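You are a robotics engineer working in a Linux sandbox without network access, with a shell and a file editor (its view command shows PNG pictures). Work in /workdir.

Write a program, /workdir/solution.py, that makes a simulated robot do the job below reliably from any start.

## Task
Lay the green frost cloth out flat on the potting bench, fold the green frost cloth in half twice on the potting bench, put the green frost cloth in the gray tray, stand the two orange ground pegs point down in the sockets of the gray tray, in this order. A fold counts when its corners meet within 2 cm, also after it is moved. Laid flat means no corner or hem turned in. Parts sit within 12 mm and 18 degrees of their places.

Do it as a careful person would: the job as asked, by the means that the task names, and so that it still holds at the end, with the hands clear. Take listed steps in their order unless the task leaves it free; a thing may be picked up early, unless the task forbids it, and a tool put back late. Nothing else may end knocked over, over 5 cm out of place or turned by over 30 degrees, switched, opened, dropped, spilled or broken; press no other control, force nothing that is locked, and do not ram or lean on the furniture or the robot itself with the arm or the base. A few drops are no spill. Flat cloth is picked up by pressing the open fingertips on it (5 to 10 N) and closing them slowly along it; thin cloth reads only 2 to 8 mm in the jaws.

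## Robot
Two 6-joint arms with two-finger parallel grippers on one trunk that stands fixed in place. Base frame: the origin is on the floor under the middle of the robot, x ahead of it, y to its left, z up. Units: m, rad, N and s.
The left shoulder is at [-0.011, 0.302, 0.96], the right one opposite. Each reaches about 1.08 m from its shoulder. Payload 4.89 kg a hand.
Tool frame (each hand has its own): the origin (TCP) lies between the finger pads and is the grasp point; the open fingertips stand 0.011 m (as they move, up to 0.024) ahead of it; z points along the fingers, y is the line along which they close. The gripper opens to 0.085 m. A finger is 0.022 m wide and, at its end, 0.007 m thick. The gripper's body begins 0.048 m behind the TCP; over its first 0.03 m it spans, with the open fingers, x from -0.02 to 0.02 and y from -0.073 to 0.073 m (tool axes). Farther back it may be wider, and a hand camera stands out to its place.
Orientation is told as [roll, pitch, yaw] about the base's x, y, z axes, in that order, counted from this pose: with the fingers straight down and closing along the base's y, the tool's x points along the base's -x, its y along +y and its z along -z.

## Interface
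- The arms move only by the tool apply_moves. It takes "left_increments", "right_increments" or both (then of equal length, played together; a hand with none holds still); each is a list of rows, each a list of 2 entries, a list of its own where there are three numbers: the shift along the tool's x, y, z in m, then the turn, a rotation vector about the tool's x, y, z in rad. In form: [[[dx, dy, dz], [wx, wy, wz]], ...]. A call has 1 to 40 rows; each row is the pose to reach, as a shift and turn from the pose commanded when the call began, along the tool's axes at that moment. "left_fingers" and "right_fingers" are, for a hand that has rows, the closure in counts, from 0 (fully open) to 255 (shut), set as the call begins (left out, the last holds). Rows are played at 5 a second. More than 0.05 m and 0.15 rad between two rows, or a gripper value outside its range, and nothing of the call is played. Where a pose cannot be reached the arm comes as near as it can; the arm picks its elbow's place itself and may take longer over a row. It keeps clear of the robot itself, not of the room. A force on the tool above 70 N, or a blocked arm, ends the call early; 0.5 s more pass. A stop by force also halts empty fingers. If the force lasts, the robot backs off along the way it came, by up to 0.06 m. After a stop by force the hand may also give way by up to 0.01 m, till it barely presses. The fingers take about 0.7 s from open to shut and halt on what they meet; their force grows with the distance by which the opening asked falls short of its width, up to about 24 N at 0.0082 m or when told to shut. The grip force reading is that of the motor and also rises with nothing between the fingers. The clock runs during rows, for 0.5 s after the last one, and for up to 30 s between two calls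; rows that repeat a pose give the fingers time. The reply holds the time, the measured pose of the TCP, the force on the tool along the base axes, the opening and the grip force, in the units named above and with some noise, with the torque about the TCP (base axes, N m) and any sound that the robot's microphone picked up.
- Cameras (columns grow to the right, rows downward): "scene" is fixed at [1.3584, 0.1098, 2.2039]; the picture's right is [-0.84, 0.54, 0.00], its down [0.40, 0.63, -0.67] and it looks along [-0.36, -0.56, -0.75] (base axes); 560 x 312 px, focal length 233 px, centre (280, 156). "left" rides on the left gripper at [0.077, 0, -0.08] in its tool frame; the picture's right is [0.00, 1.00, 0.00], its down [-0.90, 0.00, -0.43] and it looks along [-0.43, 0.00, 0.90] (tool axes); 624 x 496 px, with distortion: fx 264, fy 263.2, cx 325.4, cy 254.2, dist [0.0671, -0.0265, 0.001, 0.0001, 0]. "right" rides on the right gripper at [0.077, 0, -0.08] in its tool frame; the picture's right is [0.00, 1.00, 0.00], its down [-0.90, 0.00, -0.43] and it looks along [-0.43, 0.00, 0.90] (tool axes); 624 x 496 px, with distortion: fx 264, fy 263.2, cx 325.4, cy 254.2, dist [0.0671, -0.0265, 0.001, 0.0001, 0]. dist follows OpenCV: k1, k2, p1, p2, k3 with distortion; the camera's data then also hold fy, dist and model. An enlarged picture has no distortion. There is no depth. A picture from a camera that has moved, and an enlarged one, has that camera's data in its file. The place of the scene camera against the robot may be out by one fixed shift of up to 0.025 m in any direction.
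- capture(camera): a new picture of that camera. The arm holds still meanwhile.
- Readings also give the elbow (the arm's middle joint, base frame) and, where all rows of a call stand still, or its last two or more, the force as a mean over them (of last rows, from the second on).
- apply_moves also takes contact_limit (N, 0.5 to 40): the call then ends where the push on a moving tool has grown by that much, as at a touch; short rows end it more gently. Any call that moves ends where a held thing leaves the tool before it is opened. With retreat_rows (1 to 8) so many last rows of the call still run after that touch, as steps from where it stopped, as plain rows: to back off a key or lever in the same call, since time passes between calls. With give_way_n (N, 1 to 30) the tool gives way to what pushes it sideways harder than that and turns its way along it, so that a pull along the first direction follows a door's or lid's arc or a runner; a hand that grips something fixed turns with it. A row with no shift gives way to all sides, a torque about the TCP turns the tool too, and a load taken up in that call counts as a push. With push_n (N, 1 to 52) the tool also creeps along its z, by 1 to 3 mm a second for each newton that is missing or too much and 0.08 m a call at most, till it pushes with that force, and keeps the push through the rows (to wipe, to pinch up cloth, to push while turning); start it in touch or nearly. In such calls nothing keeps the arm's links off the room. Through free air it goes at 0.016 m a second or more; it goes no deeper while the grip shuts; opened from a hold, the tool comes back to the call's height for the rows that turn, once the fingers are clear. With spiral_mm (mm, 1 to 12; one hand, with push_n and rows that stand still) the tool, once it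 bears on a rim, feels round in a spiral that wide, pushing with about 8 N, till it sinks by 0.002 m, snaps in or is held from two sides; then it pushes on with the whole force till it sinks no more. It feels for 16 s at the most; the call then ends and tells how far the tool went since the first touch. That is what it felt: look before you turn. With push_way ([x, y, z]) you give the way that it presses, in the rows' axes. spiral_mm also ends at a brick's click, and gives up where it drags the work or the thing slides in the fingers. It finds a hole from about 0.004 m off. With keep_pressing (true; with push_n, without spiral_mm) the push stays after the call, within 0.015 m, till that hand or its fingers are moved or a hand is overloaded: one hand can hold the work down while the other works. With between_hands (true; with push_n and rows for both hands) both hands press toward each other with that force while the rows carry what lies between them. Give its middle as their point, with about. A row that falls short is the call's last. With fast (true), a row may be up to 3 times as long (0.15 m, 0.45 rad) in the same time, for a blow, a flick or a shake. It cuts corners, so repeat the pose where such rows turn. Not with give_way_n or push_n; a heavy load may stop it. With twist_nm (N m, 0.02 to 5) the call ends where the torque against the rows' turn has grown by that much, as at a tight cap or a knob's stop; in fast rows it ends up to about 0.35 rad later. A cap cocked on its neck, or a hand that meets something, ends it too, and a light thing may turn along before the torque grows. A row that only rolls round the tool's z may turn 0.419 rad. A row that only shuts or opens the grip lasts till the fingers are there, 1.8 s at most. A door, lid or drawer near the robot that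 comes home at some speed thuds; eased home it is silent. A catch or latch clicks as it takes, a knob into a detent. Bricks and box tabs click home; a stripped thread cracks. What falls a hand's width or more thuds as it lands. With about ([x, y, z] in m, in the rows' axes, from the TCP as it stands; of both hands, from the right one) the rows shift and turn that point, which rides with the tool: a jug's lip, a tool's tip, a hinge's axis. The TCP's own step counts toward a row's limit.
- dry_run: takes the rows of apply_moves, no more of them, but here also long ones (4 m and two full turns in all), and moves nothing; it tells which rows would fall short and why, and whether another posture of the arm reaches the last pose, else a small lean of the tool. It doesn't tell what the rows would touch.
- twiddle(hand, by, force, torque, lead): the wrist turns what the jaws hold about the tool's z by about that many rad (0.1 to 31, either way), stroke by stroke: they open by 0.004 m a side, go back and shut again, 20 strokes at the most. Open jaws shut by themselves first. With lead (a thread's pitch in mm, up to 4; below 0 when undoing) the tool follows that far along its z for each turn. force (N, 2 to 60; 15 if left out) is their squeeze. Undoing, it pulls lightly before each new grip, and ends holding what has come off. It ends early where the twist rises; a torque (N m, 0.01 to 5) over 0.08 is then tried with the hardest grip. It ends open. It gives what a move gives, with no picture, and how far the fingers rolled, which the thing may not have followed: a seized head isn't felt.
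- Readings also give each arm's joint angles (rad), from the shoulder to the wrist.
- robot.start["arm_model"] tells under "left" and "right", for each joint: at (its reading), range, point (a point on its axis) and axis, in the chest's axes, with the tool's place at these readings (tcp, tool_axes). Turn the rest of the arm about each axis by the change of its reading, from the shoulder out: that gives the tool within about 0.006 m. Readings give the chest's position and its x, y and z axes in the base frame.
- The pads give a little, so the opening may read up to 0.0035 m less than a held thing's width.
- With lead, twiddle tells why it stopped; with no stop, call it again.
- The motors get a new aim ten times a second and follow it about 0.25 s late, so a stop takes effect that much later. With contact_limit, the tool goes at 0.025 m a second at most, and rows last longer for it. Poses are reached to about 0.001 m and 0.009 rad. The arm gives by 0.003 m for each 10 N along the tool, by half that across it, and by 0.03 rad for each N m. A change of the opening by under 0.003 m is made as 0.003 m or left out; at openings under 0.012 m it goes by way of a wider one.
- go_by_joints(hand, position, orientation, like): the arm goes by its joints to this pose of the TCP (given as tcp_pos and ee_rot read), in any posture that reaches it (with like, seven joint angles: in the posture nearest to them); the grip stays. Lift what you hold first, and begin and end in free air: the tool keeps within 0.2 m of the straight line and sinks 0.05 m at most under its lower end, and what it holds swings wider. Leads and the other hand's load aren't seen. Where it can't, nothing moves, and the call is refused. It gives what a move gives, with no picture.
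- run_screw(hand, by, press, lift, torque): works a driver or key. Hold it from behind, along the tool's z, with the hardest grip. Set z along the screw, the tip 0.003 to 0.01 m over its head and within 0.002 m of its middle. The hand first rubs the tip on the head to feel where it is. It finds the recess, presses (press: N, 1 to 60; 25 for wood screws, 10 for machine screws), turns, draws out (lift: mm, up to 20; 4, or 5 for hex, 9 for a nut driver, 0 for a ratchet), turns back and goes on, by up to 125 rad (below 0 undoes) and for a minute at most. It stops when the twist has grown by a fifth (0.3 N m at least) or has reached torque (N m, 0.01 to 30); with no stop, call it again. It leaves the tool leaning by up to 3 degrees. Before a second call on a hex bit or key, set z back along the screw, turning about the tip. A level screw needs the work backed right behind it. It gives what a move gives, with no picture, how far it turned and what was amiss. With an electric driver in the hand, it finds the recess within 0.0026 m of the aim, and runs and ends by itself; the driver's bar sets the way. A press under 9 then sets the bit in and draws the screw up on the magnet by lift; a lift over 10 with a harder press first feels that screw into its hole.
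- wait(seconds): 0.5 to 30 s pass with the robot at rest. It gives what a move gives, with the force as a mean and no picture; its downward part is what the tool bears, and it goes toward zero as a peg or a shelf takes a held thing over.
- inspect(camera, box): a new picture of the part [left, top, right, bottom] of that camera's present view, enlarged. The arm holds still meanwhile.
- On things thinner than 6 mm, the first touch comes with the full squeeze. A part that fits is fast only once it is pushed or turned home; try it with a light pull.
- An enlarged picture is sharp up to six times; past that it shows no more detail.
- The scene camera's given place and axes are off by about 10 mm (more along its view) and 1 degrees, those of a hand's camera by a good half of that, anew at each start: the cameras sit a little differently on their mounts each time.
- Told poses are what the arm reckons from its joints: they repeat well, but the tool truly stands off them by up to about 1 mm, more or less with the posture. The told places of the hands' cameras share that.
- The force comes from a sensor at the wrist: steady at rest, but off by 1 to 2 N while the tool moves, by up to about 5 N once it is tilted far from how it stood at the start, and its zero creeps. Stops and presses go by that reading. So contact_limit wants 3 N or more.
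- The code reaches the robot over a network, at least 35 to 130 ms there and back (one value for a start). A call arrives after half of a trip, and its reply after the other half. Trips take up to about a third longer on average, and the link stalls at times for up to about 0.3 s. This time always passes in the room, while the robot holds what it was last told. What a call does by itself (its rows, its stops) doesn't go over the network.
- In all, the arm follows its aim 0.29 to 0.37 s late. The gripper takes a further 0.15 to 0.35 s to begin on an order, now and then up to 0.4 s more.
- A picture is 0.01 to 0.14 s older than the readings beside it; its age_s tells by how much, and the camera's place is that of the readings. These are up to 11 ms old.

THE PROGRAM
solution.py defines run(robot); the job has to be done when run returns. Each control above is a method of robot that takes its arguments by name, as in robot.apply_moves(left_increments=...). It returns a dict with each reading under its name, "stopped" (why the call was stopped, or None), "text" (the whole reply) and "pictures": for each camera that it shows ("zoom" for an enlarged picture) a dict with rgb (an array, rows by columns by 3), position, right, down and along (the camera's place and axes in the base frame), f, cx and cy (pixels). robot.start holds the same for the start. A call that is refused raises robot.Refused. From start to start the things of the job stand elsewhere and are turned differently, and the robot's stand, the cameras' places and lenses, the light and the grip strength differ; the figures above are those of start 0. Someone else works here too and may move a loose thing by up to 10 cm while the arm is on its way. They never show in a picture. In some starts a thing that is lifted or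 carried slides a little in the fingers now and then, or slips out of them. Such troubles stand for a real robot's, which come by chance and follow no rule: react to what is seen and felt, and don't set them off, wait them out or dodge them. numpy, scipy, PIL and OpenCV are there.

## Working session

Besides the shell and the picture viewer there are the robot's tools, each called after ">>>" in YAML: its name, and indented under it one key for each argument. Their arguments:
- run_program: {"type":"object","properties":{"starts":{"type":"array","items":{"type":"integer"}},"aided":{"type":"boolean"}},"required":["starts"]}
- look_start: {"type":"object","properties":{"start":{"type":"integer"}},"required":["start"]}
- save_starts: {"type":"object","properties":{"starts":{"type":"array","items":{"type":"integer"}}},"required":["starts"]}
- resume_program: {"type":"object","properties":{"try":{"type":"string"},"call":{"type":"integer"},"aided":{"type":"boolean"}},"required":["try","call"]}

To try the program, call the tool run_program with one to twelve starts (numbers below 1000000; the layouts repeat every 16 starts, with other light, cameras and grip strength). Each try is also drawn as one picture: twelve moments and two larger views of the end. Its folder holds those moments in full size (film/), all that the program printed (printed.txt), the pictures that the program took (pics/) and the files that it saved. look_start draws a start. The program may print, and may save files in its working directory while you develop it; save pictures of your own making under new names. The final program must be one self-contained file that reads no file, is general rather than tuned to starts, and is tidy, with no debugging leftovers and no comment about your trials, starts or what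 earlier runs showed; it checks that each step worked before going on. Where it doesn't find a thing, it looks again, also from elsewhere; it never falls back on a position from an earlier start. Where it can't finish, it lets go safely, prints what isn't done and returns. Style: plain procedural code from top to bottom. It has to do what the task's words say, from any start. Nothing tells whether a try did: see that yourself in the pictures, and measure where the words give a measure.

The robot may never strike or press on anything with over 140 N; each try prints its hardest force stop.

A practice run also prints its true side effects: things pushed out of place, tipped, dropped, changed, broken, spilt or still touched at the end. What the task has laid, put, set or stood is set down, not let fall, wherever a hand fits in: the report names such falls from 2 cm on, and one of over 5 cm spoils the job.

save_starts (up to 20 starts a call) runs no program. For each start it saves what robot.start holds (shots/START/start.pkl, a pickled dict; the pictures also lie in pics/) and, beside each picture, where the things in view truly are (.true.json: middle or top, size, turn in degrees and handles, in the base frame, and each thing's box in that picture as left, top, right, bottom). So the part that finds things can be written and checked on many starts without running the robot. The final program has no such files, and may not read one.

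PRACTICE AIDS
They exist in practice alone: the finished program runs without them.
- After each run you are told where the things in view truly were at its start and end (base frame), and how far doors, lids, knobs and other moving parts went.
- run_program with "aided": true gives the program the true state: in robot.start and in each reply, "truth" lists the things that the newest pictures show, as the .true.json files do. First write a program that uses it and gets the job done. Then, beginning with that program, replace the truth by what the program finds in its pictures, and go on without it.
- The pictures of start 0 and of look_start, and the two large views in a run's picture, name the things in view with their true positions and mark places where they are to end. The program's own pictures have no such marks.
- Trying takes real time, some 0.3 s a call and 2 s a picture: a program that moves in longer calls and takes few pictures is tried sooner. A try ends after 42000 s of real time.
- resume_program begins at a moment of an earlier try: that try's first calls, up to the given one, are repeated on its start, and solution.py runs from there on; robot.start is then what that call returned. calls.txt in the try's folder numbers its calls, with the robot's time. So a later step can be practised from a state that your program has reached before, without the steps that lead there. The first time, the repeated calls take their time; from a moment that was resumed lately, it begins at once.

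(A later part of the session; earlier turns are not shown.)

```bash
cd /workdir; cat dev/fold.py dev/final.py dev/main.py dev/mock2.py dev/mock3.py
```

```text
# ----------------------------------------------------------------- folding

INSET = 0.015
LETTING_OVER = ((-0.04, 0.0), (0.0, 0.0), (0.05, 0.0035), (0.09, 0.015), (0.15, 0.056), (0.2, 0.11), (0.255, 0.175))
TURNING_BACK = ((0.245, 0.16, 1.45), (0.19, 0.15, 1.1), (0.1, 0.15, 0.8))


def lead(left, across, span, way, **options):
    """Lead the held hem along a way that is counted from a place for its left end."""
    return move(**by_hem(left, across, span, way), **options)


def held_hem():
    """The left fingertips' place, and the direction and length of the line from there to the right ones."""
    left, right = (tips_of(h)[:2] for h in HANDS)
    return left, unit(right - left), np.linalg.norm(right - left)


def side_edge(spot):
    """Where the left side of the cloth that lies about a spot runs, seen by the hand with the better view."""
    found = []
    for hand in HANDS:
        lens = lens_now(hand)
        column, row = project(lens, S.fix[hand], np.array([*spot, 0.0]))
        if 30 < column < 594 and 30 < row < (460 if abs(column - lens["cx"]) > 110 else FINGERS_ROW - 15):
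            view = zoom(hand, spot + 0.02 * RIGHTWARD, 0.085, cell=0.0006, lowest=496)
            line = outline_of(view, green_of(view) * (np.abs(view.x - spot[0]) < 0.012))
            eye = camera(lens, S.fix[hand])[0]
            shown('low', view)
            if line is not None:
                found.append((abs(eye[1] - spot[1]) / eye[2], line[:, 1].max()))
                note('   by', hand, round(column), round(row), eye.round(3), found[-1][1].round(4))
    return min(found)[1] if found else spot[1]


def scooping(spot, height, opening, way, slant):
    """The pose of a hand, slanting along a way, that has the end of its lower finger over a spot, at a height."""
    angles = leaning(heading(way) + np.pi / 2, 0.0, 0.0, -slant * way)
    axes = attitude(*angles)
    return (*(np.array([*spot, height]) - ahead_at(opening) * axes[:, 2] + opening / 2 * np.sign(axes[2, 1]) * axes[:, 1]), *angles)


def scooping_line():
    """How far left by the bench's edge the left arm can still take a corner from below."""
    for y in np.arange(SIDE - 0.01, -0.3, -0.005):
        if within_reach("left", scooping(np.array([S.brink - 0.036, y + 0.01]), 0.0, 0.07, along(-np.pi / 4), 0.65)):
            break
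    return y


def scoop(hand, corner, inset):
    """Take a left corner that overhangs the bench's edge by its faces, with one finger from below; tells the opening.

    Where the arm has room, that finger sweeps along under the hem first, which raises a drooping tip.
    The fingers close in steps and the hand follows each, so that the lower finger stays where it is.
    """
    above = (*corner.place, 0.125, 0.0, 0.0, 0.0)
    move(**{hand: [lift(hand, 0.12), above]}, step=SWIFT, fingers=0, settle=1)
    view = zoom(hand, corner.place, 0.07, cell=0.0005); shown('close', view)
    line = outline_of(view, green_of(view) * (view.x < S.brink + 0.012))
    if line is None:
        return 0.0
    y = line[:, 1].max() - inset
    S.beyond = S.brink - 0.008 - line[line[:, 1] > y - 0.01, 0].min()
    if S.beyond < 0.002:
        note('   no overhang', S.beyond); pairs('   before')
        return 0.0

    def under(skew, back, aside, height, opening=0.07):
        way = along(skew - np.pi / 4)
        return scooping(np.array([S.brink - 0.003 + 0.011 * way[1], y - aside]) - back * way, height, opening, way, slant)

    for sweep, skew, slant in product((1.0, 0.0), (0.0, 0.2, -0.2, -0.4), (SLANT, 0.8, 0.7, 0.6)):
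        first, aside = (0.5, 0.025) if sweep else (skew, 0.0)
        legs = [[under(first, 0.035, aside, 0.05), under(first, 0.035, aside, -0.002)],
                [under(first, 0.025, aside, -0.028), under(first, 0.0, aside, -0.036)],
                [under(first, 0.0, aside, -0.01), under(first, 0.0, 0.4 * aside, -0.01)],
                [under(skew, 0.0, 0.0, -0.008), under(skew, 0.0, 0.0, 0.004)]]
        if all(within_reach(hand, pose) for leg in legs for pose in leg) and can_go(hand, *np.concatenate(legs)):
            break
    note('   scoop', hand, np.round([S.brink - 0.011, y], 3), 'beyond %.3f' % S.beyond, slant, skew, sweep); pairs('   before')
    move(**{hand: legs[0]}, fingers=counts(0.07))
    for leg in legs[1:]:
        move(**{hand: leg}, step=0.012, limit=5)
    for opening in (0.057, 0.043, 0.029, 0.015):
        grip([hand], counts(opening), rows=1)
        move(**{hand: [under(skew, 0.0, 0.0, 0.004, opening)]})
    grip([hand], 255)
    move(**{hand: [under(skew, 0.0, 0.0, 0.019, 0.0)]}, settle=1)
    peek(hand); note('   scooped', S.now[hand + '_opening'], inhand(hand))
    return S.now[hand + "_opening"]


def release(hand, opening):
    """Open a hand a little and draw it back along its fingers, which leaves a corner where it is."""
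    move(**{hand: [(None, None, S.aim[hand][2] + 0.01)]}, fingers=counts(opening), settle=3)
    move(**{hand: [(*(S.aim[hand][:3] - 0.08 * tool(hand)[1][:, 2]),)]}, step=0.018)


def take_stack(hand, corner, inset, *enough):
    """Scoop up corners that lie on each other. They are all in the jaws if these read enough, as given for each try."""
    for least in enough:
        opening = scoop(hand, corner, inset)
        if opening >= least:
            return True
        release(hand, 0.045)
        if opening < 0.0008:
            break
    return False


def take_middles(line):
    """Pinch up the middles of the two short hems, drawing the cloth nearer first if the left arm falls short."""
    for _ in range(5):
        near_left, far_left, far_right, near_right = (c.tip for c in four_corners(line))
        ahead = unit(far_left + far_right - near_left - near_right)
        inside = 0.012 * np.array([ahead[1], -ahead[0]])
        left = far_left + SHORT / 2 * unit(near_left - far_left) + inside
        right = far_right + SHORT / 2 * unit(near_right - far_right) - inside
        for nearer in np.arange(0, 0.3, 0.01):
            hold = hold_at("left", left - [nearer, 0.0], ahead, 0.0, np.pi / 2)
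            if hold and abs(along(hold.yaw) @ ahead) < 0.31:
                break
        if nearer == 0:
            grips = {"right": hold_at("right", right, ahead, 0.0, -np.pi / 2), "left": hold}
            return all(hold and any(pinch(hand, hold, 0.0) > 0.0014 for _ in range(3)) for hand, hold in grips.items())
        start = np.maximum(0.7 * near_left + 0.3 * near_right + [0.025, 0.0], [S.brink + 0.065, -1.0])
        park("right")
        slide("left", start, np.array([max(-nearer - 0.012, S.brink + 0.015 - start[0]), 0.0]))
        park("left")
        line = overview()
    return False


def by_ridge(left, across, way, stances):
    """Ways for the hands that hold a ridge from its left end on, through (distance ahead, height, the wrists' lean)."""
    ahead = np.array([-across[1], across[0]])

    def pose_of(hand, run, height, lean):
        offset, turn, tilt = stances[hand]
        swing = lean * ahead * (0.4 if hand == "left" else 1.0)
        return tips_at(left + run * ahead + offset * across, height, *leaning(heading(across) + turn, tilt, 0.0, swing))

    return together(pose_of, way)


def first_fold(line):
    """Lift the flat cloth along its middle, so that its halves hang together, and draw it on again over the edge."""
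    for corner in four_corners(line)[1:]:
        turn_out(corner)
    park("left")
    if not take_middles(overview()):
        let_go(*HANDS)
        return False
    left, across, span = held_hem()
    span = max(span, LONG - 0.03)
    stances = {h: (span * (h == "right"), np.pi * round((S.aim[h][3] - heading(across)) / np.pi), S.aim[h][4]) for h in HANDS}
    move(**by_ridge(left, across, [(0.0, 0.08, 0.0), (0.0, 0.2, 0.0)], stances), step=0.03)
    left = np.array([S.brink - 0.023, min(scooping_line(), SIDE - 0.02) - 0.012])
    move(**by_ridge(left, RIGHTWARD, [(-0.007, 0.2, 0.0)], stances), step=0.035, settle=4); scene('hang', 0.1, 0.33)
    move(**by_ridge(left, RIGHTWARD, [(-0.007, 0.13, 0.0)], stances), step=0.03)
    move(**by_ridge(left, along(0.05 - np.pi / 2), [(0.04, 0.11, 0.2), (0.11, 0.06, 0.5), (0.166, 0.02, 0.7)], stances),
         step=0.02, settle=1)
    held = both_hold()
    release("right", 0.03)
    release("left", 0.03)
    free_left()
    return held


def folded_to(length):
    """The corners of the cloth if it lies half its breadth by so long, else None."""
    line = overview()
    corners = four_corners(line); boxed('FOLD', line)
    return corners if abs(area_of(line) / (length * SHORT / 2) - 1) < 0.09 and dent_of(line) < 0.025 else None


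def pick_fold(corner):
    """Pinch the strip's closed corner across the fold, which takes both layers equally far from the hem."""
    for depth in (0.012, 0.012, 0.016):
        hold = hold_at("right", corner.place, corner.inward, 0.018, -0.8)
        corner = hold and closer_look("right", corner, hold.yaw, hold.tilt)
        if not corner:
            return False
        lengthwise, crosswise = (along(heading(corner.inward) + turn) for turn in (np.pi / 4, -np.pi / 4))
        hold = hold_at("right", corner.place + 0.014 * lengthwise, crosswise, depth, -1.5)
        if hold and pinch("right", hold) > 0.0017:
            return True
        grip(["right"], counts(0.04))
    return False


def take_end(loose, closed):
    """Hang the strip by the two corners of its left end; tells the hands' distance, or None."""
    park("right")
    if not take_stack("left", loose, INSET, 0.0022, 0.0022) or not pick_fold(closed):
        return None
    S.turn, S.slant = {h: 0.0 for h in HANDS}, SLANT
    left, _, span = held_hem()
    span -= 0.002
    lead(left + [0.03, 0.0], along(-0.6), span, [(0.0, 0.15, 2.2)], step=0.04)
    lead(np.array([-0.2, SIDE - 0.05]), RIGHTWARD, span, [(0.0, LONG + 0.03, PLUMB)])
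    scene('hang', 0.25, 0.42); note('span %.3f' % span, [(S.now[h + '_opening'], inhand(h)) for h in HANDS])
    return span if both_hold() else None


def second_fold():
    """Let the strip's lower end just over the bench's edge, lay more than half of it down and roll the rest back."""
    corners = folded_to(LONG)
    span = corners and take_end(*corners[:2])
    if not span:
        return False
    left, drop = np.array([S.brink, min(scooping_line(), SIDE - 0.06)]), LONG - INSET - 0.016
    lead(left, RIGHTWARD, span, [(-0.04, LONG + 0.02, PLUMB)], settle=5)
    lead(left, RIGHTWARD, span, [(run, drop - fall, PLUMB) for run, fall in LETTING_OVER], step=0.02)
    lead(left, RIGHTWARD, span, TURNING_BACK, step=0.025, settle=1)
    if not both_hold():
        return False
    plumb = left[1] + 0.013
    side = side_edge(np.array([S.brink + 0.018, plumb]))
    skew = np.clip((plumb - side) / LONG, -0.12, 0.12)
    left, across = np.array([S.brink - 0.023, side - S.beyond + 0.004]), along(2 * skew - np.pi / 2)
    pairs('look %.3f' % (plumb - side))
    lead(left, across, span + 0.008, [(0.06, 0.09, 0.4), (INSET + 0.02, 0.03, 0.2), (INSET + 0.001, 0.014, 0.2)],
         step=0.02, settle=1)
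    scene2('rel', [*(left + 0.09 * RIGHTWARD), 0.0], 0.2); note('   in', inhand('left'), '|', inhand('right'))
    held = both_hold()
    release("right", 0.045)
    release("left", 0.025)
    free_left()
    return held


def into_tray():
    """Take the packet by its four corners, hang it over the tray and lay it in."""
    corners = folded_to(LONG / 2); spread_of('F2')
    if not corners:
        return False
    corner, _, opposite, _ = corners
    size, corner.inward = np.hypot(SHORT, LONG) / 2, unit(opposite.tip - corner.tip)
    park("right")
    tray = S.tray = find_tray()
    way = along(tray.yaw - np.arctan2(SHORT, LONG))
    far = tray.middle + size / 2 * way - [0.008, 0.006]
    hand = min(HANDS, key=lambda h: cdist([corner.place, far], [S.shoulder[h][:2]]).max())
    park(other(hand))
    if not take_stack(hand, corner, 0.02, 0.0038, 0.004):
        return False
    yaw, drop = heading(corner.inward) + np.pi / 2, size - 0.022
    move(**{hand: [tips_at(corner.place + run * corner.inward, height, yaw, 0.0) for run, height in ((0.06, 0.09), (0.14, 0.2), (0.13, 0.37))]
            + [tips_at(far + 0.025 * way, 0.37, heading(way) + np.pi / 2, 0.0)]}, step=0.035, settle=4)
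    scene2('hung', [*far, 0.2], 0.25); spread_of('hung'); note('   in', S.now[hand + '_opening'], inhand(hand))
    slope = ((-0.025, drop + 0.01, 0.0), (0.02, drop - 0.01, 0.0), (0.08, drop - 0.045, 0.1), (0.17, drop - 0.13, 0.3),
             (drop - 0.045, 0.08, 0.45), (drop - 0.018, 0.04, 0.45))
    move(**{hand: [tips_at(far - run * way, height, *leaning(heading(way) + np.pi / 2, 0.0, 0.0, -slant * way))
                   for run, height, slant in slope]}, step=0.02, settle=1)
    release(hand, 0.03)
    return True


def seen_in_tray():
    """The outline of the cloth in or on the tray; None if it does not show there."""
    hand = min(HANDS, key=lambda h: np.linalg.norm(S.shoulder[h][:2]))
    park(other(hand))
    look_over(hand, (S.tray.middle[0] - 0.03, S.tray.middle[1], 0.4), -0.15, 0.15)
    view = zoom(hand, S.tray.middle, 0.17, 0.025, 0.0006)
    line = outline_of(view, green_of(view))
    shown('tray', view); spread_of('tray'); line is not None and len(line) > 100 and boxed('TRAY', line)
    return line if line is not None and len(line) > 100 else None


def lies_in_tray():
    """Whether the cloth lies within the tray's walls as a neat quarter of itself."""
    line = seen_in_tray()
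    if line is None:
        return False
    inside = np.abs((line - S.tray.middle) @ np.array([along(S.tray.yaw), along(S.tray.yaw + np.pi / 2)]).T) < (0.14, 0.12)
    return (inside.all() and abs(area_of(line) / (SHORT * LONG / 4) - 1) < 0.07
            and max(c.gap for c in four_corners(line)) < 0.014 and dent_of(line) < 0.014)


def out_of_tray():
    """Pinch the cloth that lies in the tray, by its near left corner if that works, and lift it clear."""
    line = seen_in_tray()
    if line is None:
        raise Unfinished("the cloth lies out of reach")
    corner = box_of(line)[0]
    inward = unit(line.mean(0) - corner)
    for depth in (0.04, 0.07, 0.1):
        spot = S.tray.middle + np.clip(corner + depth * inward - S.tray.middle, (-0.09, -0.07), (0.09, 0.07))
        for hand in HANDS[::-1]:
            park(other(hand))
            hold = hold_at(hand, spot, inward, 0.0, level=0.02)
            if hold and abs(hold.tilt) < 0.25 and pinch(hand, hold, 0.0, 0.05) > 0.0014:
                move(**{hand: [(None, None, 0.2), (-0.12, -0.05, 0.56, None, 0.0, 0.0)]})
                return


# ----------------------------------------------------------------- the job

def stow_cloth():
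    """Lay the cloth flat, fold it twice and put it in the tray; a step that fails its check begins the whole anew."""
    while True:
        if first_fold(lay_flat()) and second_fold() and into_tray():
            if lies_in_tray():
                return
            out_of_tray()


def run(robot):
    undone = ["laying the cloth flat, folding it and putting it in the tray", "standing the pegs"]
    try:
        wake(robot)
        survey()
        stow_cloth()
        undone.pop(0)
        stand_pegs()
    except (Unfinished, robot.Refused) as trouble:
        free_left()
        if holds("right"):
            put_down("right")
        print(f"Stopped, as {trouble}. Not done: {'; '.join(undone)}.")


def run(robot):
    global PATIENCE
    boot(robot); PATIENCE = 1e4; END = 1350
    global lay_flat
    try:
        while True:
            PATIENCE = END; line = lay_flat(); PATIENCE = 1e4
            boxed('FLAT', line)
            ok = first_fold(line) and second_fold() and into_tray()
            note('RESULT', ok)
            if ok:
                good = lies_in_tray(); note('VERDICT', good)
                if S.now['time'] > END - 330:
                    break
                out_of_tray()
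    except Unfinished as e:
        note('UNFINISHED', e)
        free_left()
        if holds("right"):
            put_down("right")
    try:
        stand_pegs(); note('PEGS')
    except Unfinished as e:
        note('UNFINISHED', e)
exec(open('/workdir/dev/mock.py').read().split("if __name__")[0])
snap = lambda h: {'rgb': 0}
oblique = boxed = dump = lambda *a, **k: None
D.v2 = 1
can_go = lambda *a: True
slide0 = slide
def slide(hand, start, shift):
    slide0(hand, start, shift); G.poly = np.array(G.poly) + shift; r.append(('slide', shift.round(3)))
import re
for n in map(int, sys.argv[1:]):
    begin(n); D.thick = 0; r = []
    pinch0 = globals().setdefault("pinch0", pinch); pinch = lambda h, hold, *a: (r.append((h[0], round(hold.yaw, 1), hold.tilt, hold.spot.round(2).tolist())), pinch0(h, hold, *a))[1]
    note = lambda *a: r.append(' '.join(map(str, a))) if re.search('no stance|unseen|scoop$' + '|by' * (len(sys.argv) < 4), str(a[0])) else None
    G.poly = rect(-0.235, 0.139, -0.633, -0.18); line = overview(); G.bad = {}; G.spans = [0.425]; r.append(first_fold(line)); r = r[-1:]
    y = scooping_line(); G.poly = rect(S.brink - 0.023, S.brink + 0.164, y - LONG, y); G.spans = [0.16]; D.thick = 1; r.append(second_fold())
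    y = min(y, -0.245); G.poly = rect(S.brink - 0.023, S.brink + 0.203, y - 0.187, y); r.append(into_tray()); G.poly = rect(-0.113, 0.113, -0.093, 0.093); r.append(lies_in_tray()); out_of_tray(); put_down("right")
    report(n, re.sub(r' +', ' ', str(r)))
exec(open('/workdir/dev/mock.py').read().split("if __name__")[0])
import re
for n in map(int, sys.argv[1:]):
    begin(n); r = []; D.thick = 0
    note = lambda *a: r.append(' '.join(map(str, a))[:60]) if re.search('no stance|slide', str(a[0])) else None
    G.poly = rect(-0.2, -0.05, -0.3, -0.55); r.append(pick_corner('right', corners_of(overview())[0]))
    G.poly = [(-0.235, -0.25), (-0.19, -0.35), (-0.1, -0.35), (-0.12, -0.23)]; G.pulls = 4; r.append(take_tail())
    S.turn = {h: np.pi/2 for h in HANDS}; G.spans = [0.55, 0.43]
    G.polys = [[(-0.264, -0.21), (-0.264, -0.73), (0.0, -0.53), (-0.04, -0.47), (0.0, -0.42)]]; r.append(spread(PLUMB, 0.6)); free_left()
    G.poly = rect(-0.22, 0.1, -0.19, -0.64); take_hem(near_hem(overview())); G.spans = [0.435]; r.append(spread(0.0, 0.48)); free_left()
    e = min(FAR, farthest("left", SIDE, 0.01, 0.65)); d = defaultdict(list)
    for a, b in ((min(e, 0.09), min(e, 0.09)), (0.09, 0.05), (0.07, 0.11)):
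        G.poly = [(-0.29, -0.19), (-0.29, -0.64), (b, -0.64), (a, -0.19)]; r.append(tidy_up(overview(), d))
    for poly in ([(-0.24, -0.2), (-0.24, -0.62), (0.134, -0.643), (0.134, -0.19)], [(-0.24, -0.19), (-0.24, -0.643), (0.134, -0.62), (0.134, -0.19)], [(-0.24, -0.19), (-0.24, -0.643), (0.134, -0.643), (0.11, -0.19)], [(-0.24, -0.19), (-0.24, -0.643), (0.11, -0.643), (0.134, -0.19)]):
        G.poly = poly; r.append(tidy_up(overview(), defaultdict(list)))
    report(n, re.sub(r' +', ' ', str(r)))
```

```bash
cd /workdir; sed -n 1,400p dev/core.py
```

```text
from collections import defaultdict
from itertools import product
from types import SimpleNamespace

import cv2
import numpy as np
from scipy.ndimage import gaussian_filter1d, maximum_filter1d
from scipy.optimize import least_squares
from scipy.spatial.distance import cdist
from scipy.spatial.transform import Rotation

HANDS = ("left", "right")
DOWN = np.diag([-1.0, 1.0, -1.0])
SHORT, LONG = 0.374, 0.453
EDGE, FAR, SIDE = -0.264, 0.138, -0.195
RIGHTWARD, DRAG = np.array([0.0, -1.0]), np.array([0.914, -0.407])
PLUMB = np.pi / 2
TIP, SWIFT = 0.024, 0.1
SLANT = 0.9
BOTTLE = np.array([(0.048, -0.763, 0.05), (0.048, -0.763, 0.1), (0.048, -0.763, 0.15), (0.042, -0.748, 0.21), (0.07, -0.82, 0.21)])
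RIM = 0.063
SOCKET = (-0.157, 0.06)
FINGERS_ROW = 318
PATIENCE = 3600
APART = {"left": 0.25, "right": 0.55}
S = SimpleNamespace(slant=0.0)


class Unfinished(Exception):
    """A step could not be done."""


# ---------------------------------------------------------------- geometry

def unit(v):
    return np.asarray(v, float) / np.linalg.norm(v)


def heading(v):
    return np.arctan2(v[1], v[0])


def along(angle):
    return np.array([np.cos(angle), np.sin(angle)])


def wrap(angle):
    return (angle + np.pi) % (2 * np.pi) - np.pi


def cross(a, b):
    return a[..., 0] * b[..., 1] - a[..., 1] * b[..., 0]


def to_bench(point):
    return S.axes.T @ (np.asarray(point) - S.origin)


def set_frame(origin, yaw):
    """Work in the frame with this origin and yaw from now on."""
    S.origin, S.axes = np.array(origin, float), Rotation.from_euler("z", yaw).as_matrix()
    S.shoulder = {h: to_bench(np.add(S.robot.start["chest position"], S.robot.start["arm_model"][h]["point"][0]))
                  for h in HANDS}
    S.aim = {}
    for hand in HANDS:
        take_bearings(hand, 0.0)


def take_bearings(hand, yaw_near):
    """Make the pose that a hand has the one that it is meant to have."""
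    place, axes = tool(hand)
    roll, pitch, yaw = Rotation.from_matrix(axes @ DOWN).as_euler("xyz")
    S.aim[hand] = np.array([*place, yaw_near + wrap(yaw - yaw_near), -pitch, roll])


def tool(hand):
    axes = Rotation.from_euler("xyz", S.now[hand + "_ee_rot"]).as_matrix() @ DOWN
    return to_bench(S.now[hand + "_tcp_pos"]), S.axes.T @ axes


def attitude(yaw=0.0, tilt=0.0, roll=0.0):
    return Rotation.from_euler("xyz", [roll, -tilt, yaw]).as_matrix() @ DOWN


def leaning(yaw, tilt, roll, swing):
    """An attitude's angles after the wrist has swung toward a level direction by as much as that is long."""
    axes = Rotation.from_rotvec([-swing[1], swing[0], 0]).as_matrix() @ attitude(yaw, tilt, roll)
    roll, pitch, turned = Rotation.from_matrix(axes @ DOWN).as_euler("xyz")
    return yaw + wrap(turned - yaw), -pitch, roll


def arm_span(hand, place, axes):
    """How far upper arm and forearm must stretch for a tool pose, and the arm's bearing."""
    wrist = place - 0.242 * axes[:, 2] - S.shoulder[hand]
    offset = -0.134 if hand == "left" else 0.134
    bearing = heading(wrist) - np.arcsin(np.clip(offset / np.hypot(*wrist[:2]), -1, 1))
    side = np.array([*along(bearing + np.pi / 2), 0])
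    return np.linalg.norm(wrist - offset * side - 0.1 * unit(np.cross(axes[:, 2], side))), bearing


def bearing_to(hand, spot):
    return arm_span(hand, np.array([*spot[:2], 0.0]), DOWN)[1]


def skeleton(hand, place, axes):
    """Points along the middle of an arm's links for a tool pose."""
    span, bearing = arm_span(hand, place, axes)
    side = np.array([*along(bearing + np.pi / 2), 0])
    base, offset, centre = S.shoulder[hand], (-0.134 if hand == "left" else 0.134) * side, place - 0.242 * axes[:, 2]
    wrist = centre - 0.1 * unit(np.cross(axes[:, 2], side))
    way, run = unit(wrist - offset - base), min(0.425, (span ** 2 + 0.425 ** 2 - 0.392 ** 2) / (2 * span))
    elbow = base + run * way + np.sqrt(0.425 ** 2 - run ** 2) * np.cross(way, side)
    joints = [base, base + offset, elbow + offset, elbow, wrist - offset, wrist, centre, place + axes @ [0.03, 0, -0.07]]
    return np.concatenate([np.linspace(a, b, 10) for a, b in zip(joints, joints[1:])])


def strain(hand, place, axes):
    """By how much a tool pose is too far out, too near the arm's base or too near the bottle, and where to lean."""
    links, (span, bearing) = skeleton(hand, place, axes), arm_span(hand, place, axes)
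    outward = np.array([*along(bearing), (place - links[0])[2]])
    cramped = max(0.18 - cdist(links[60:], links[:20]).min(), 0.2 - np.hypot(*(links[60] - links[0])[:2]), 0.161 - span)
    return max((span - 0.805, outward), (cramped, (links[0] - place) * [1, 1, 0]),
               (0.105 - cdist(links[30:], BOTTLE).min(), np.array([0, -1, 0])), key=lambda pair: pair[0])


def reaching(hand, pose, most=1.6):
    """The tool's place and axes for a pose, leaning about the fingertips as far as the arm demands."""
    axes, options = attitude(*pose[3:]), []
    tips = pose[:3] + TIP * axes[:, 2]
    for _ in np.arange(0, most, 0.03):
        place = tips - TIP * axes[:, 2]
        excess, way = strain(hand, place, axes)
        options.append((excess, place, axes))
        if excess < 0:
            break
        axes = Rotation.from_rotvec(0.03 * unit(np.cross(axes[:, 2], way))).as_matrix() @ axes
    return min(options, key=lambda option: option[0])[1:]


def clearance(poses):
    """The least distance between the two arms' links, with the hands at these poses or else where they are."""
    return cdist(*(skeleton(h, *reaching(h, np.array(poses.get(h, S.aim[h]), float))) for h in HANDS)).min()


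def within_reach(hand, pose):
    """Whether a hand can take a pose just as it is given."""
    return strain(hand, np.array(pose[:3]), attitude(*pose[3:]))[0] < 0 and abs(pose[3] - bearing_to(hand, pose)) < 2.8


def farthest(hand, y, z, lean):
    """How far over the bench a hand gets along a line, leaning by no more than so much."""
    for x in np.arange(0.2, EDGE, -0.01):
        if strain(hand, *reaching(hand, np.array([x, y, z + TIP, 0, 0, 0]), lean))[0] < 0:
            break
    return x


# ------------------------------------------------------------------ motion

def act(name, **args):
    reply = getattr(S.robot, name)(**args)
    if "left_tcp_pos" in reply:
        S.now = reply
    return reply


def between(hand, start, end, share):
    """A pose part of the way from one to another, passing wide of the arm's base."""
    pose, base = start + share * (end - start), S.shoulder[hand][:2]
    radius = max(np.linalg.norm(pose[:2] - base), min(0.3, *(np.linalg.norm(p[:2] - base) for p in (start, end))))
    return np.array([*(base + radius * unit(pose[:2] - base)), *pose[2:]])


def move(step=0.045, fingers=None, settle=0, limit=None, returning=False, **ways):
    """Lead hands through poses (x, y, z, yaw, tilt, roll); what is None or left out stays.

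    A limit, in newtons, ends the way at a touch. True if the hands arrived undisturbed.
    """
    pace, origin = max(1.0, step / 0.045), {h: [tuple(S.aim[h])] for h in ways}
    rows = {h: [tool(h)] for h in ways}
    for leg in zip(*ways.values()):
        ends = {h: np.array([old if new is None else new for old, new in zip(S.aim[h], [*pose] + [None] * 6)])
                for h, pose in zip(ways, leg)}
        count = max(max(np.linalg.norm((ends[h] - S.aim[h])[:3]) / step,
                        np.linalg.norm((ends[h] - S.aim[h])[3:]) / (0.13 * pace)) for h in ways)
        for share in [*np.linspace(0, 1, int(count) + 2)[1:], 1.0][:None if pace > 1 and count > 0.1 else -1]:
            poses = {h: reaching(h, between(h, S.aim[h], ends[h], share)) for h in ways}
            gaps = {h: (place - rows[h][-1][0], Rotation.from_matrix(rows[h][-1][1].T @ axes).as_rotvec())
                    for h, (place, axes) in poses.items()}
            parts = 1 + int(max(max(np.linalg.norm(shift) / 0.048, np.linalg.norm(turn) / 0.14)
                                for shift, turn in gaps.values()) / pace)
            for hand, (shift, turn) in gaps.items():
                for _ in range(parts):
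                    place, axes = rows[hand][-1]
                    rows[hand].append((place + shift / parts, axes @ Rotation.from_rotvec(turn / parts).as_matrix()))
        S.aim.update(ends)
    rows = {h: way + way[-1:] * settle for h, way in rows.items()}
    for first in range(0, len(next(iter(rows.values()))) - 1, 39):
        args = {"fast": True} if pace > 1 else {"contact_limit": limit} if limit else {}
        for hand, way in rows.items():
            place, axes = way[first]
            args[hand + "_increments"] = [[(axes.T @ (p - place)).tolist(),
                                           Rotation.from_matrix(axes.T @ a).as_rotvec().tolist()]
                                          for p, a in way[first + 1:first + 40]]
            if fingers is not None:
                args[hand + "_fingers"] = fingers
        reply = act("apply_moves", **args)
        if reply["stopped"] or max(np.linalg.norm(tool(h)[0] - rows[h][:first + 40][-1][0]) for h in ways) > 0.012:
            for hand in ways:
                take_bearings(hand, S.aim[hand][3])
            if "other arm" in reply["text"] and not returning:
                move(returning=True, **origin)
            return False
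    return True


def can_go(hand, *poses):
    """Whether the robot says that a hand gets through these poses just as they are given."""
    place, axes = tool(hand)
    rows = [[(axes.T @ (pose[:3] - place)).tolist(), Rotation.from_matrix(axes.T @ attitude(*pose[3:])).as_rotvec().tolist()]
            for pose in np.array(poses)]
    return "short" not in S.robot.dry_run(**{hand + "_increments": rows})["text"]


def radius(hand):
    """How far a hand is from its arm's base. Near its base an arm is stiff."""
    return np.linalg.norm(S.aim[hand][:2] - S.shoulder[hand][:2])


def touch(hand, pose):
    """Go toward a pose till the hand meets something, the slower the stiffer the arm is; True if it did."""
    return not move(**{hand: [pose]}, step=np.interp(radius(hand), (0.3, 0.55), (0.002, 0.006)), limit=4)


def rise(hand, heights, **options):
    """Go straight up by these heights, counted from the commanded pose."""
    up = tool(hand)[1][2]
    act("apply_moves", **{hand + "_increments": [[(up * h).tolist(), [0, 0, 0]] for h in heights]}, **options)
    take_bearings(hand, S.aim[hand][3])


def load_on(hand):
    return S.now[hand + "_force"][2]


def press(hand, zero, load=0.0):
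    """Lower or raise a hand that touches something, bit by bit, till its load is a few newtons over a zero."""
    for _ in range(7):
        if np.interp(radius(hand), (0.35, 0.6), (2.5, 5)) < load < 14:
            break
        rise(hand, [np.sign(load - 8) * np.interp(radius(hand), (0.3, 0.6), (0.0005, 0.002))])
        load = load_on(hand) - zero; D.f.append('p%.0f' % load)
    take_bearings(hand, S.aim[hand][3])


def other(hand):
    return HANDS[hand == "left"]


def parked(hand):
    """A pose for an idle hand, out of the other's way."""
    x, y = S.shoulder[hand][:2]
    spot = (max(x + 0.15, -0.45), min(y + 0.42, 0.67)) if hand == "left" else (max(x + 0.32, -0.25), -0.8)
    return (*spot, 0.36, 0.0, 0.0, 0.0)


def lift(hand, height):
    """The waypoint straight above a hand that is at least so high."""
    return None, None, max(S.aim[hand][2], height)


def park(hand):
    if np.linalg.norm(S.aim[hand] - parked(hand)) > 0.01:
        move(**{hand: [lift(hand, 0.2), parked(hand)]}, step=SWIFT, fingers=0)


def grip(hands, fingers, rows=2):
    args = {}
    for hand in hands:
        args[hand + "_increments"] = [[[0, 0, 0], [0, 0, 0]]] * rows
        args[hand + "_fingers"] = fingers
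    act("apply_moves", **args)


def counts(opening):
    return int(round(255 * (1 - opening / 0.0853)))


# ------------------------------------------------------------------ seeing

def camera(picture, fix):
    """Place and axes of the camera in the working frame, with its mount's error taken out."""
    axes = S.axes.T @ np.array([picture["right"], picture["down"], picture["along"]]).T
    return to_bench(picture["position"]) + axes @ fix[:3], axes @ Rotation.from_rotvec(fix[3:]).as_matrix()


def project(picture, fix, points):
    place, axes = camera(picture, fix)
    seen = (points - place) @ axes
    x, y = (np.clip(seen[..., i] / np.maximum(seen[..., 2], 1e-3), -1.5, 1.5) for i in (0, 1))
    k1, k2, p1, p2, k3 = picture.get("dist", np.zeros(5))
    r = x * x + y * y
    radial = 1 + k1 * r + k2 * r ** 2 + k3 * r ** 3
    x, y = x * radial + 2 * p1 * x * y + p2 * (r + 2 * x * x), y * radial + p1 * (r + 2 * y * y) + 2 * p2 * x * y
    return np.stack([picture["cx"] + picture["f"] * x, picture["cy"] + picture.get("fy", picture["f"]) * y], -1)


def top_view(picture, fix, middle, half, height, cell):
    """The picture drawn onto a level square (columns along x, rows along y), and which cells it shows."""
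    ticks = np.arange(-half, half, cell)
    x, y = np.meshgrid(middle[0] + ticks, middle[1] + ticks)
    pixels = project(picture, fix, np.dstack([x, y, np.full_like(x, height)])).astype(np.float32)
    rgb = cv2.remap(np.ascontiguousarray(picture["rgb"]), pixels, None, cv2.INTER_CUBIC)
    shown = (pixels > 1).all(-1) & (pixels < np.array(picture["rgb"].shape[1::-1]) - 2).all(-1)
    return SimpleNamespace(rgb=rgb, shown=shown, pixels=pixels, corner=np.array(middle[:2]) - half, cell=cell, x=x, y=y)


def logs_of(view):
    return np.log(cv2.GaussianBlur(view.rgb.astype(np.float32), (0, 0), 1.0) + 6).transpose(2, 0, 1)


def green_of(view):
    """Cells that are greener than the bench round them, in light or shade."""
    red, green, blue = logs_of(view)
    tint = green - (red + blue) / 2
    ground = np.median(np.append(tint[view.shown & (tint < 0.12)], 0.02))
    mask = ((tint > ground + 0.075) & (green > red - 0.05) & view.shown).astype(np.uint8)
    return cv2.morphologyEx(cv2.medianBlur(mask, 3), cv2.MORPH_CLOSE, np.ones((3, 3)))


def outline_of(view, mask):
    """The largest patch's border, counterclockwise, a point every millimetre; None without one."""
    borders = cv2.findContours(mask, cv2.RETR_EXTERNAL, cv2.CHAIN_APPROX_NONE)[0]
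    border = max(borders, key=cv2.contourArea, default=None)
    if border is None or cv2.contourArea(border) * view.cell ** 2 < 0.0004:
        return None
    line = gaussian_filter1d(border[:, 0] * view.cell + view.corner, 1.0, axis=0, mode="wrap")
    line = line if cross(line, np.roll(line, -1, 0)).sum() > 0 else line[::-1]
    length = np.concatenate([[0], np.cumsum(np.linalg.norm(np.diff(line, axis=0), axis=1))])
    return np.stack([np.interp(np.arange(0, length[-1], 0.001), length, line[:, i]) for i in (0, 1)], 1)


def straight_run(line):
    """How many millimetres of a line run straight from its start."""
    for length in range(10, min(len(line) // 2, 600), 5):
        if np.abs(cross(line[:length] - line[0], unit(line[length] - line[0]))).max() > 0.0012 + 0.000025 * length:
            break
    return length


def corners_of(line):
    """The outline's points that may be corners of the cloth, with their inward direction and a merit."""
    back, ahead = line - np.roll(line, 16, 0), np.roll(line, -16, 0) - line
    turn = np.arctan2(cross(back, ahead), (back * ahead).sum(1))
    found = []
    for index in np.flatnonzero((turn > 0.9) & (turn == maximum_filter1d(turn, 25, mode="wrap"))):
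        onward = np.roll(line, -index, 0)
        sides = onward[4:], onward[::-1][3:]
        a, b = (unit(side[12:20].mean(0) - side[:8].mean(0)) for side in sides)
        angle = np.arctan2(cross(a, b), a @ b)
        if not 0.3 < angle < 2.4:
            continue
        tip = sides[0][:20].mean(0) + a * cross(sides[1][:20].mean(0) - sides[0][:20].mean(0), b) / cross(a, b)
        blunt = np.linalg.norm(line - tip, axis=1).min() * np.tan(angle / 2)
        runs = [straight_run(side) / 1000 for side in sides]
        merit = -abs(angle - 1.55) / 0.25 - max(0, blunt - 0.0012) / 0.001 + np.log(min(*runs, 0.08) / 0.02)
        found.append(SimpleNamespace(place=tip if blunt < 0.003 and angle > 1.1 else line[index], inward=unit(a + b),
                                     index=index, angle=angle, blunt=blunt, runs=runs, merit=merit))
    return found


def orange_of(view):
    red, green, blue = logs_of(view)
    return np.minimum(red - blue, 3 * (red - green)) * view.shown


def pegs_in(view):
    """The orange pegs lying in a view, each with its middle and the way its point shows. Sunlight makes them pale."""
    orange = orange_of(view) * (1 + (view.rgb[..., 0] / np.float32(255)) ** 8)
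    orange = cv2.resize(orange, None, fx=view.cell / 0.002, fy=view.cell / 0.002, interpolation=cv2.INTER_AREA)

    def stands_out(way, *spots):
        shifts = np.array(spots) @ [way, (-way[1], way[0])] / 0.002
        inner, *outer = (cv2.warpAffine(orange, np.float32([[1, 0, -x], [0, 1, -y]]), orange.shape[::-1]) for x, y in shifts)
        return np.tanh((inner - np.max(outer, axis=0, initial=0.3)) / 0.06)

    best, angles = np.zeros_like(orange), np.zeros_like(orange)
    for angle in np.arange(120) * np.pi / 60:
        shaft = sum(stands_out(along(angle), (run, 0), (run, 0.012), (run, -0.012)) for run in np.linspace(-0.02, 0.035, 5)) / 5
        head = sum(stands_out(along(angle), (-0.04, side), (-0.022, 1.2 * side), (-0.056, side), (-0.04, 2.2 * side))
                   for side in (0.009, -0.009)) / 2
        merit = cv2.GaussianBlur(np.minimum(shaft, (shaft + head) / 2), (0, 0), 1.0)
        best, angles = np.maximum(best, merit), np.where(merit > best, angle, angles)
    return [SimpleNamespace(place=view.corner + 0.002 * cell[::-1] + 0.001 - view.cell / 2, way=along(angles[tuple(cell)]))
            for cell in np.argwhere((best > 0.88) & (best == cv2.dilate(best, np.ones((13, 13)))))]


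def shade_of(view):
    """A function that gives the view's brightness, on a logarithmic scale, at places."""
    shade = np.log(cv2.cvtColor(view.rgb, cv2.COLOR_RGB2GRAY).astype(np.float32) + 10)
```

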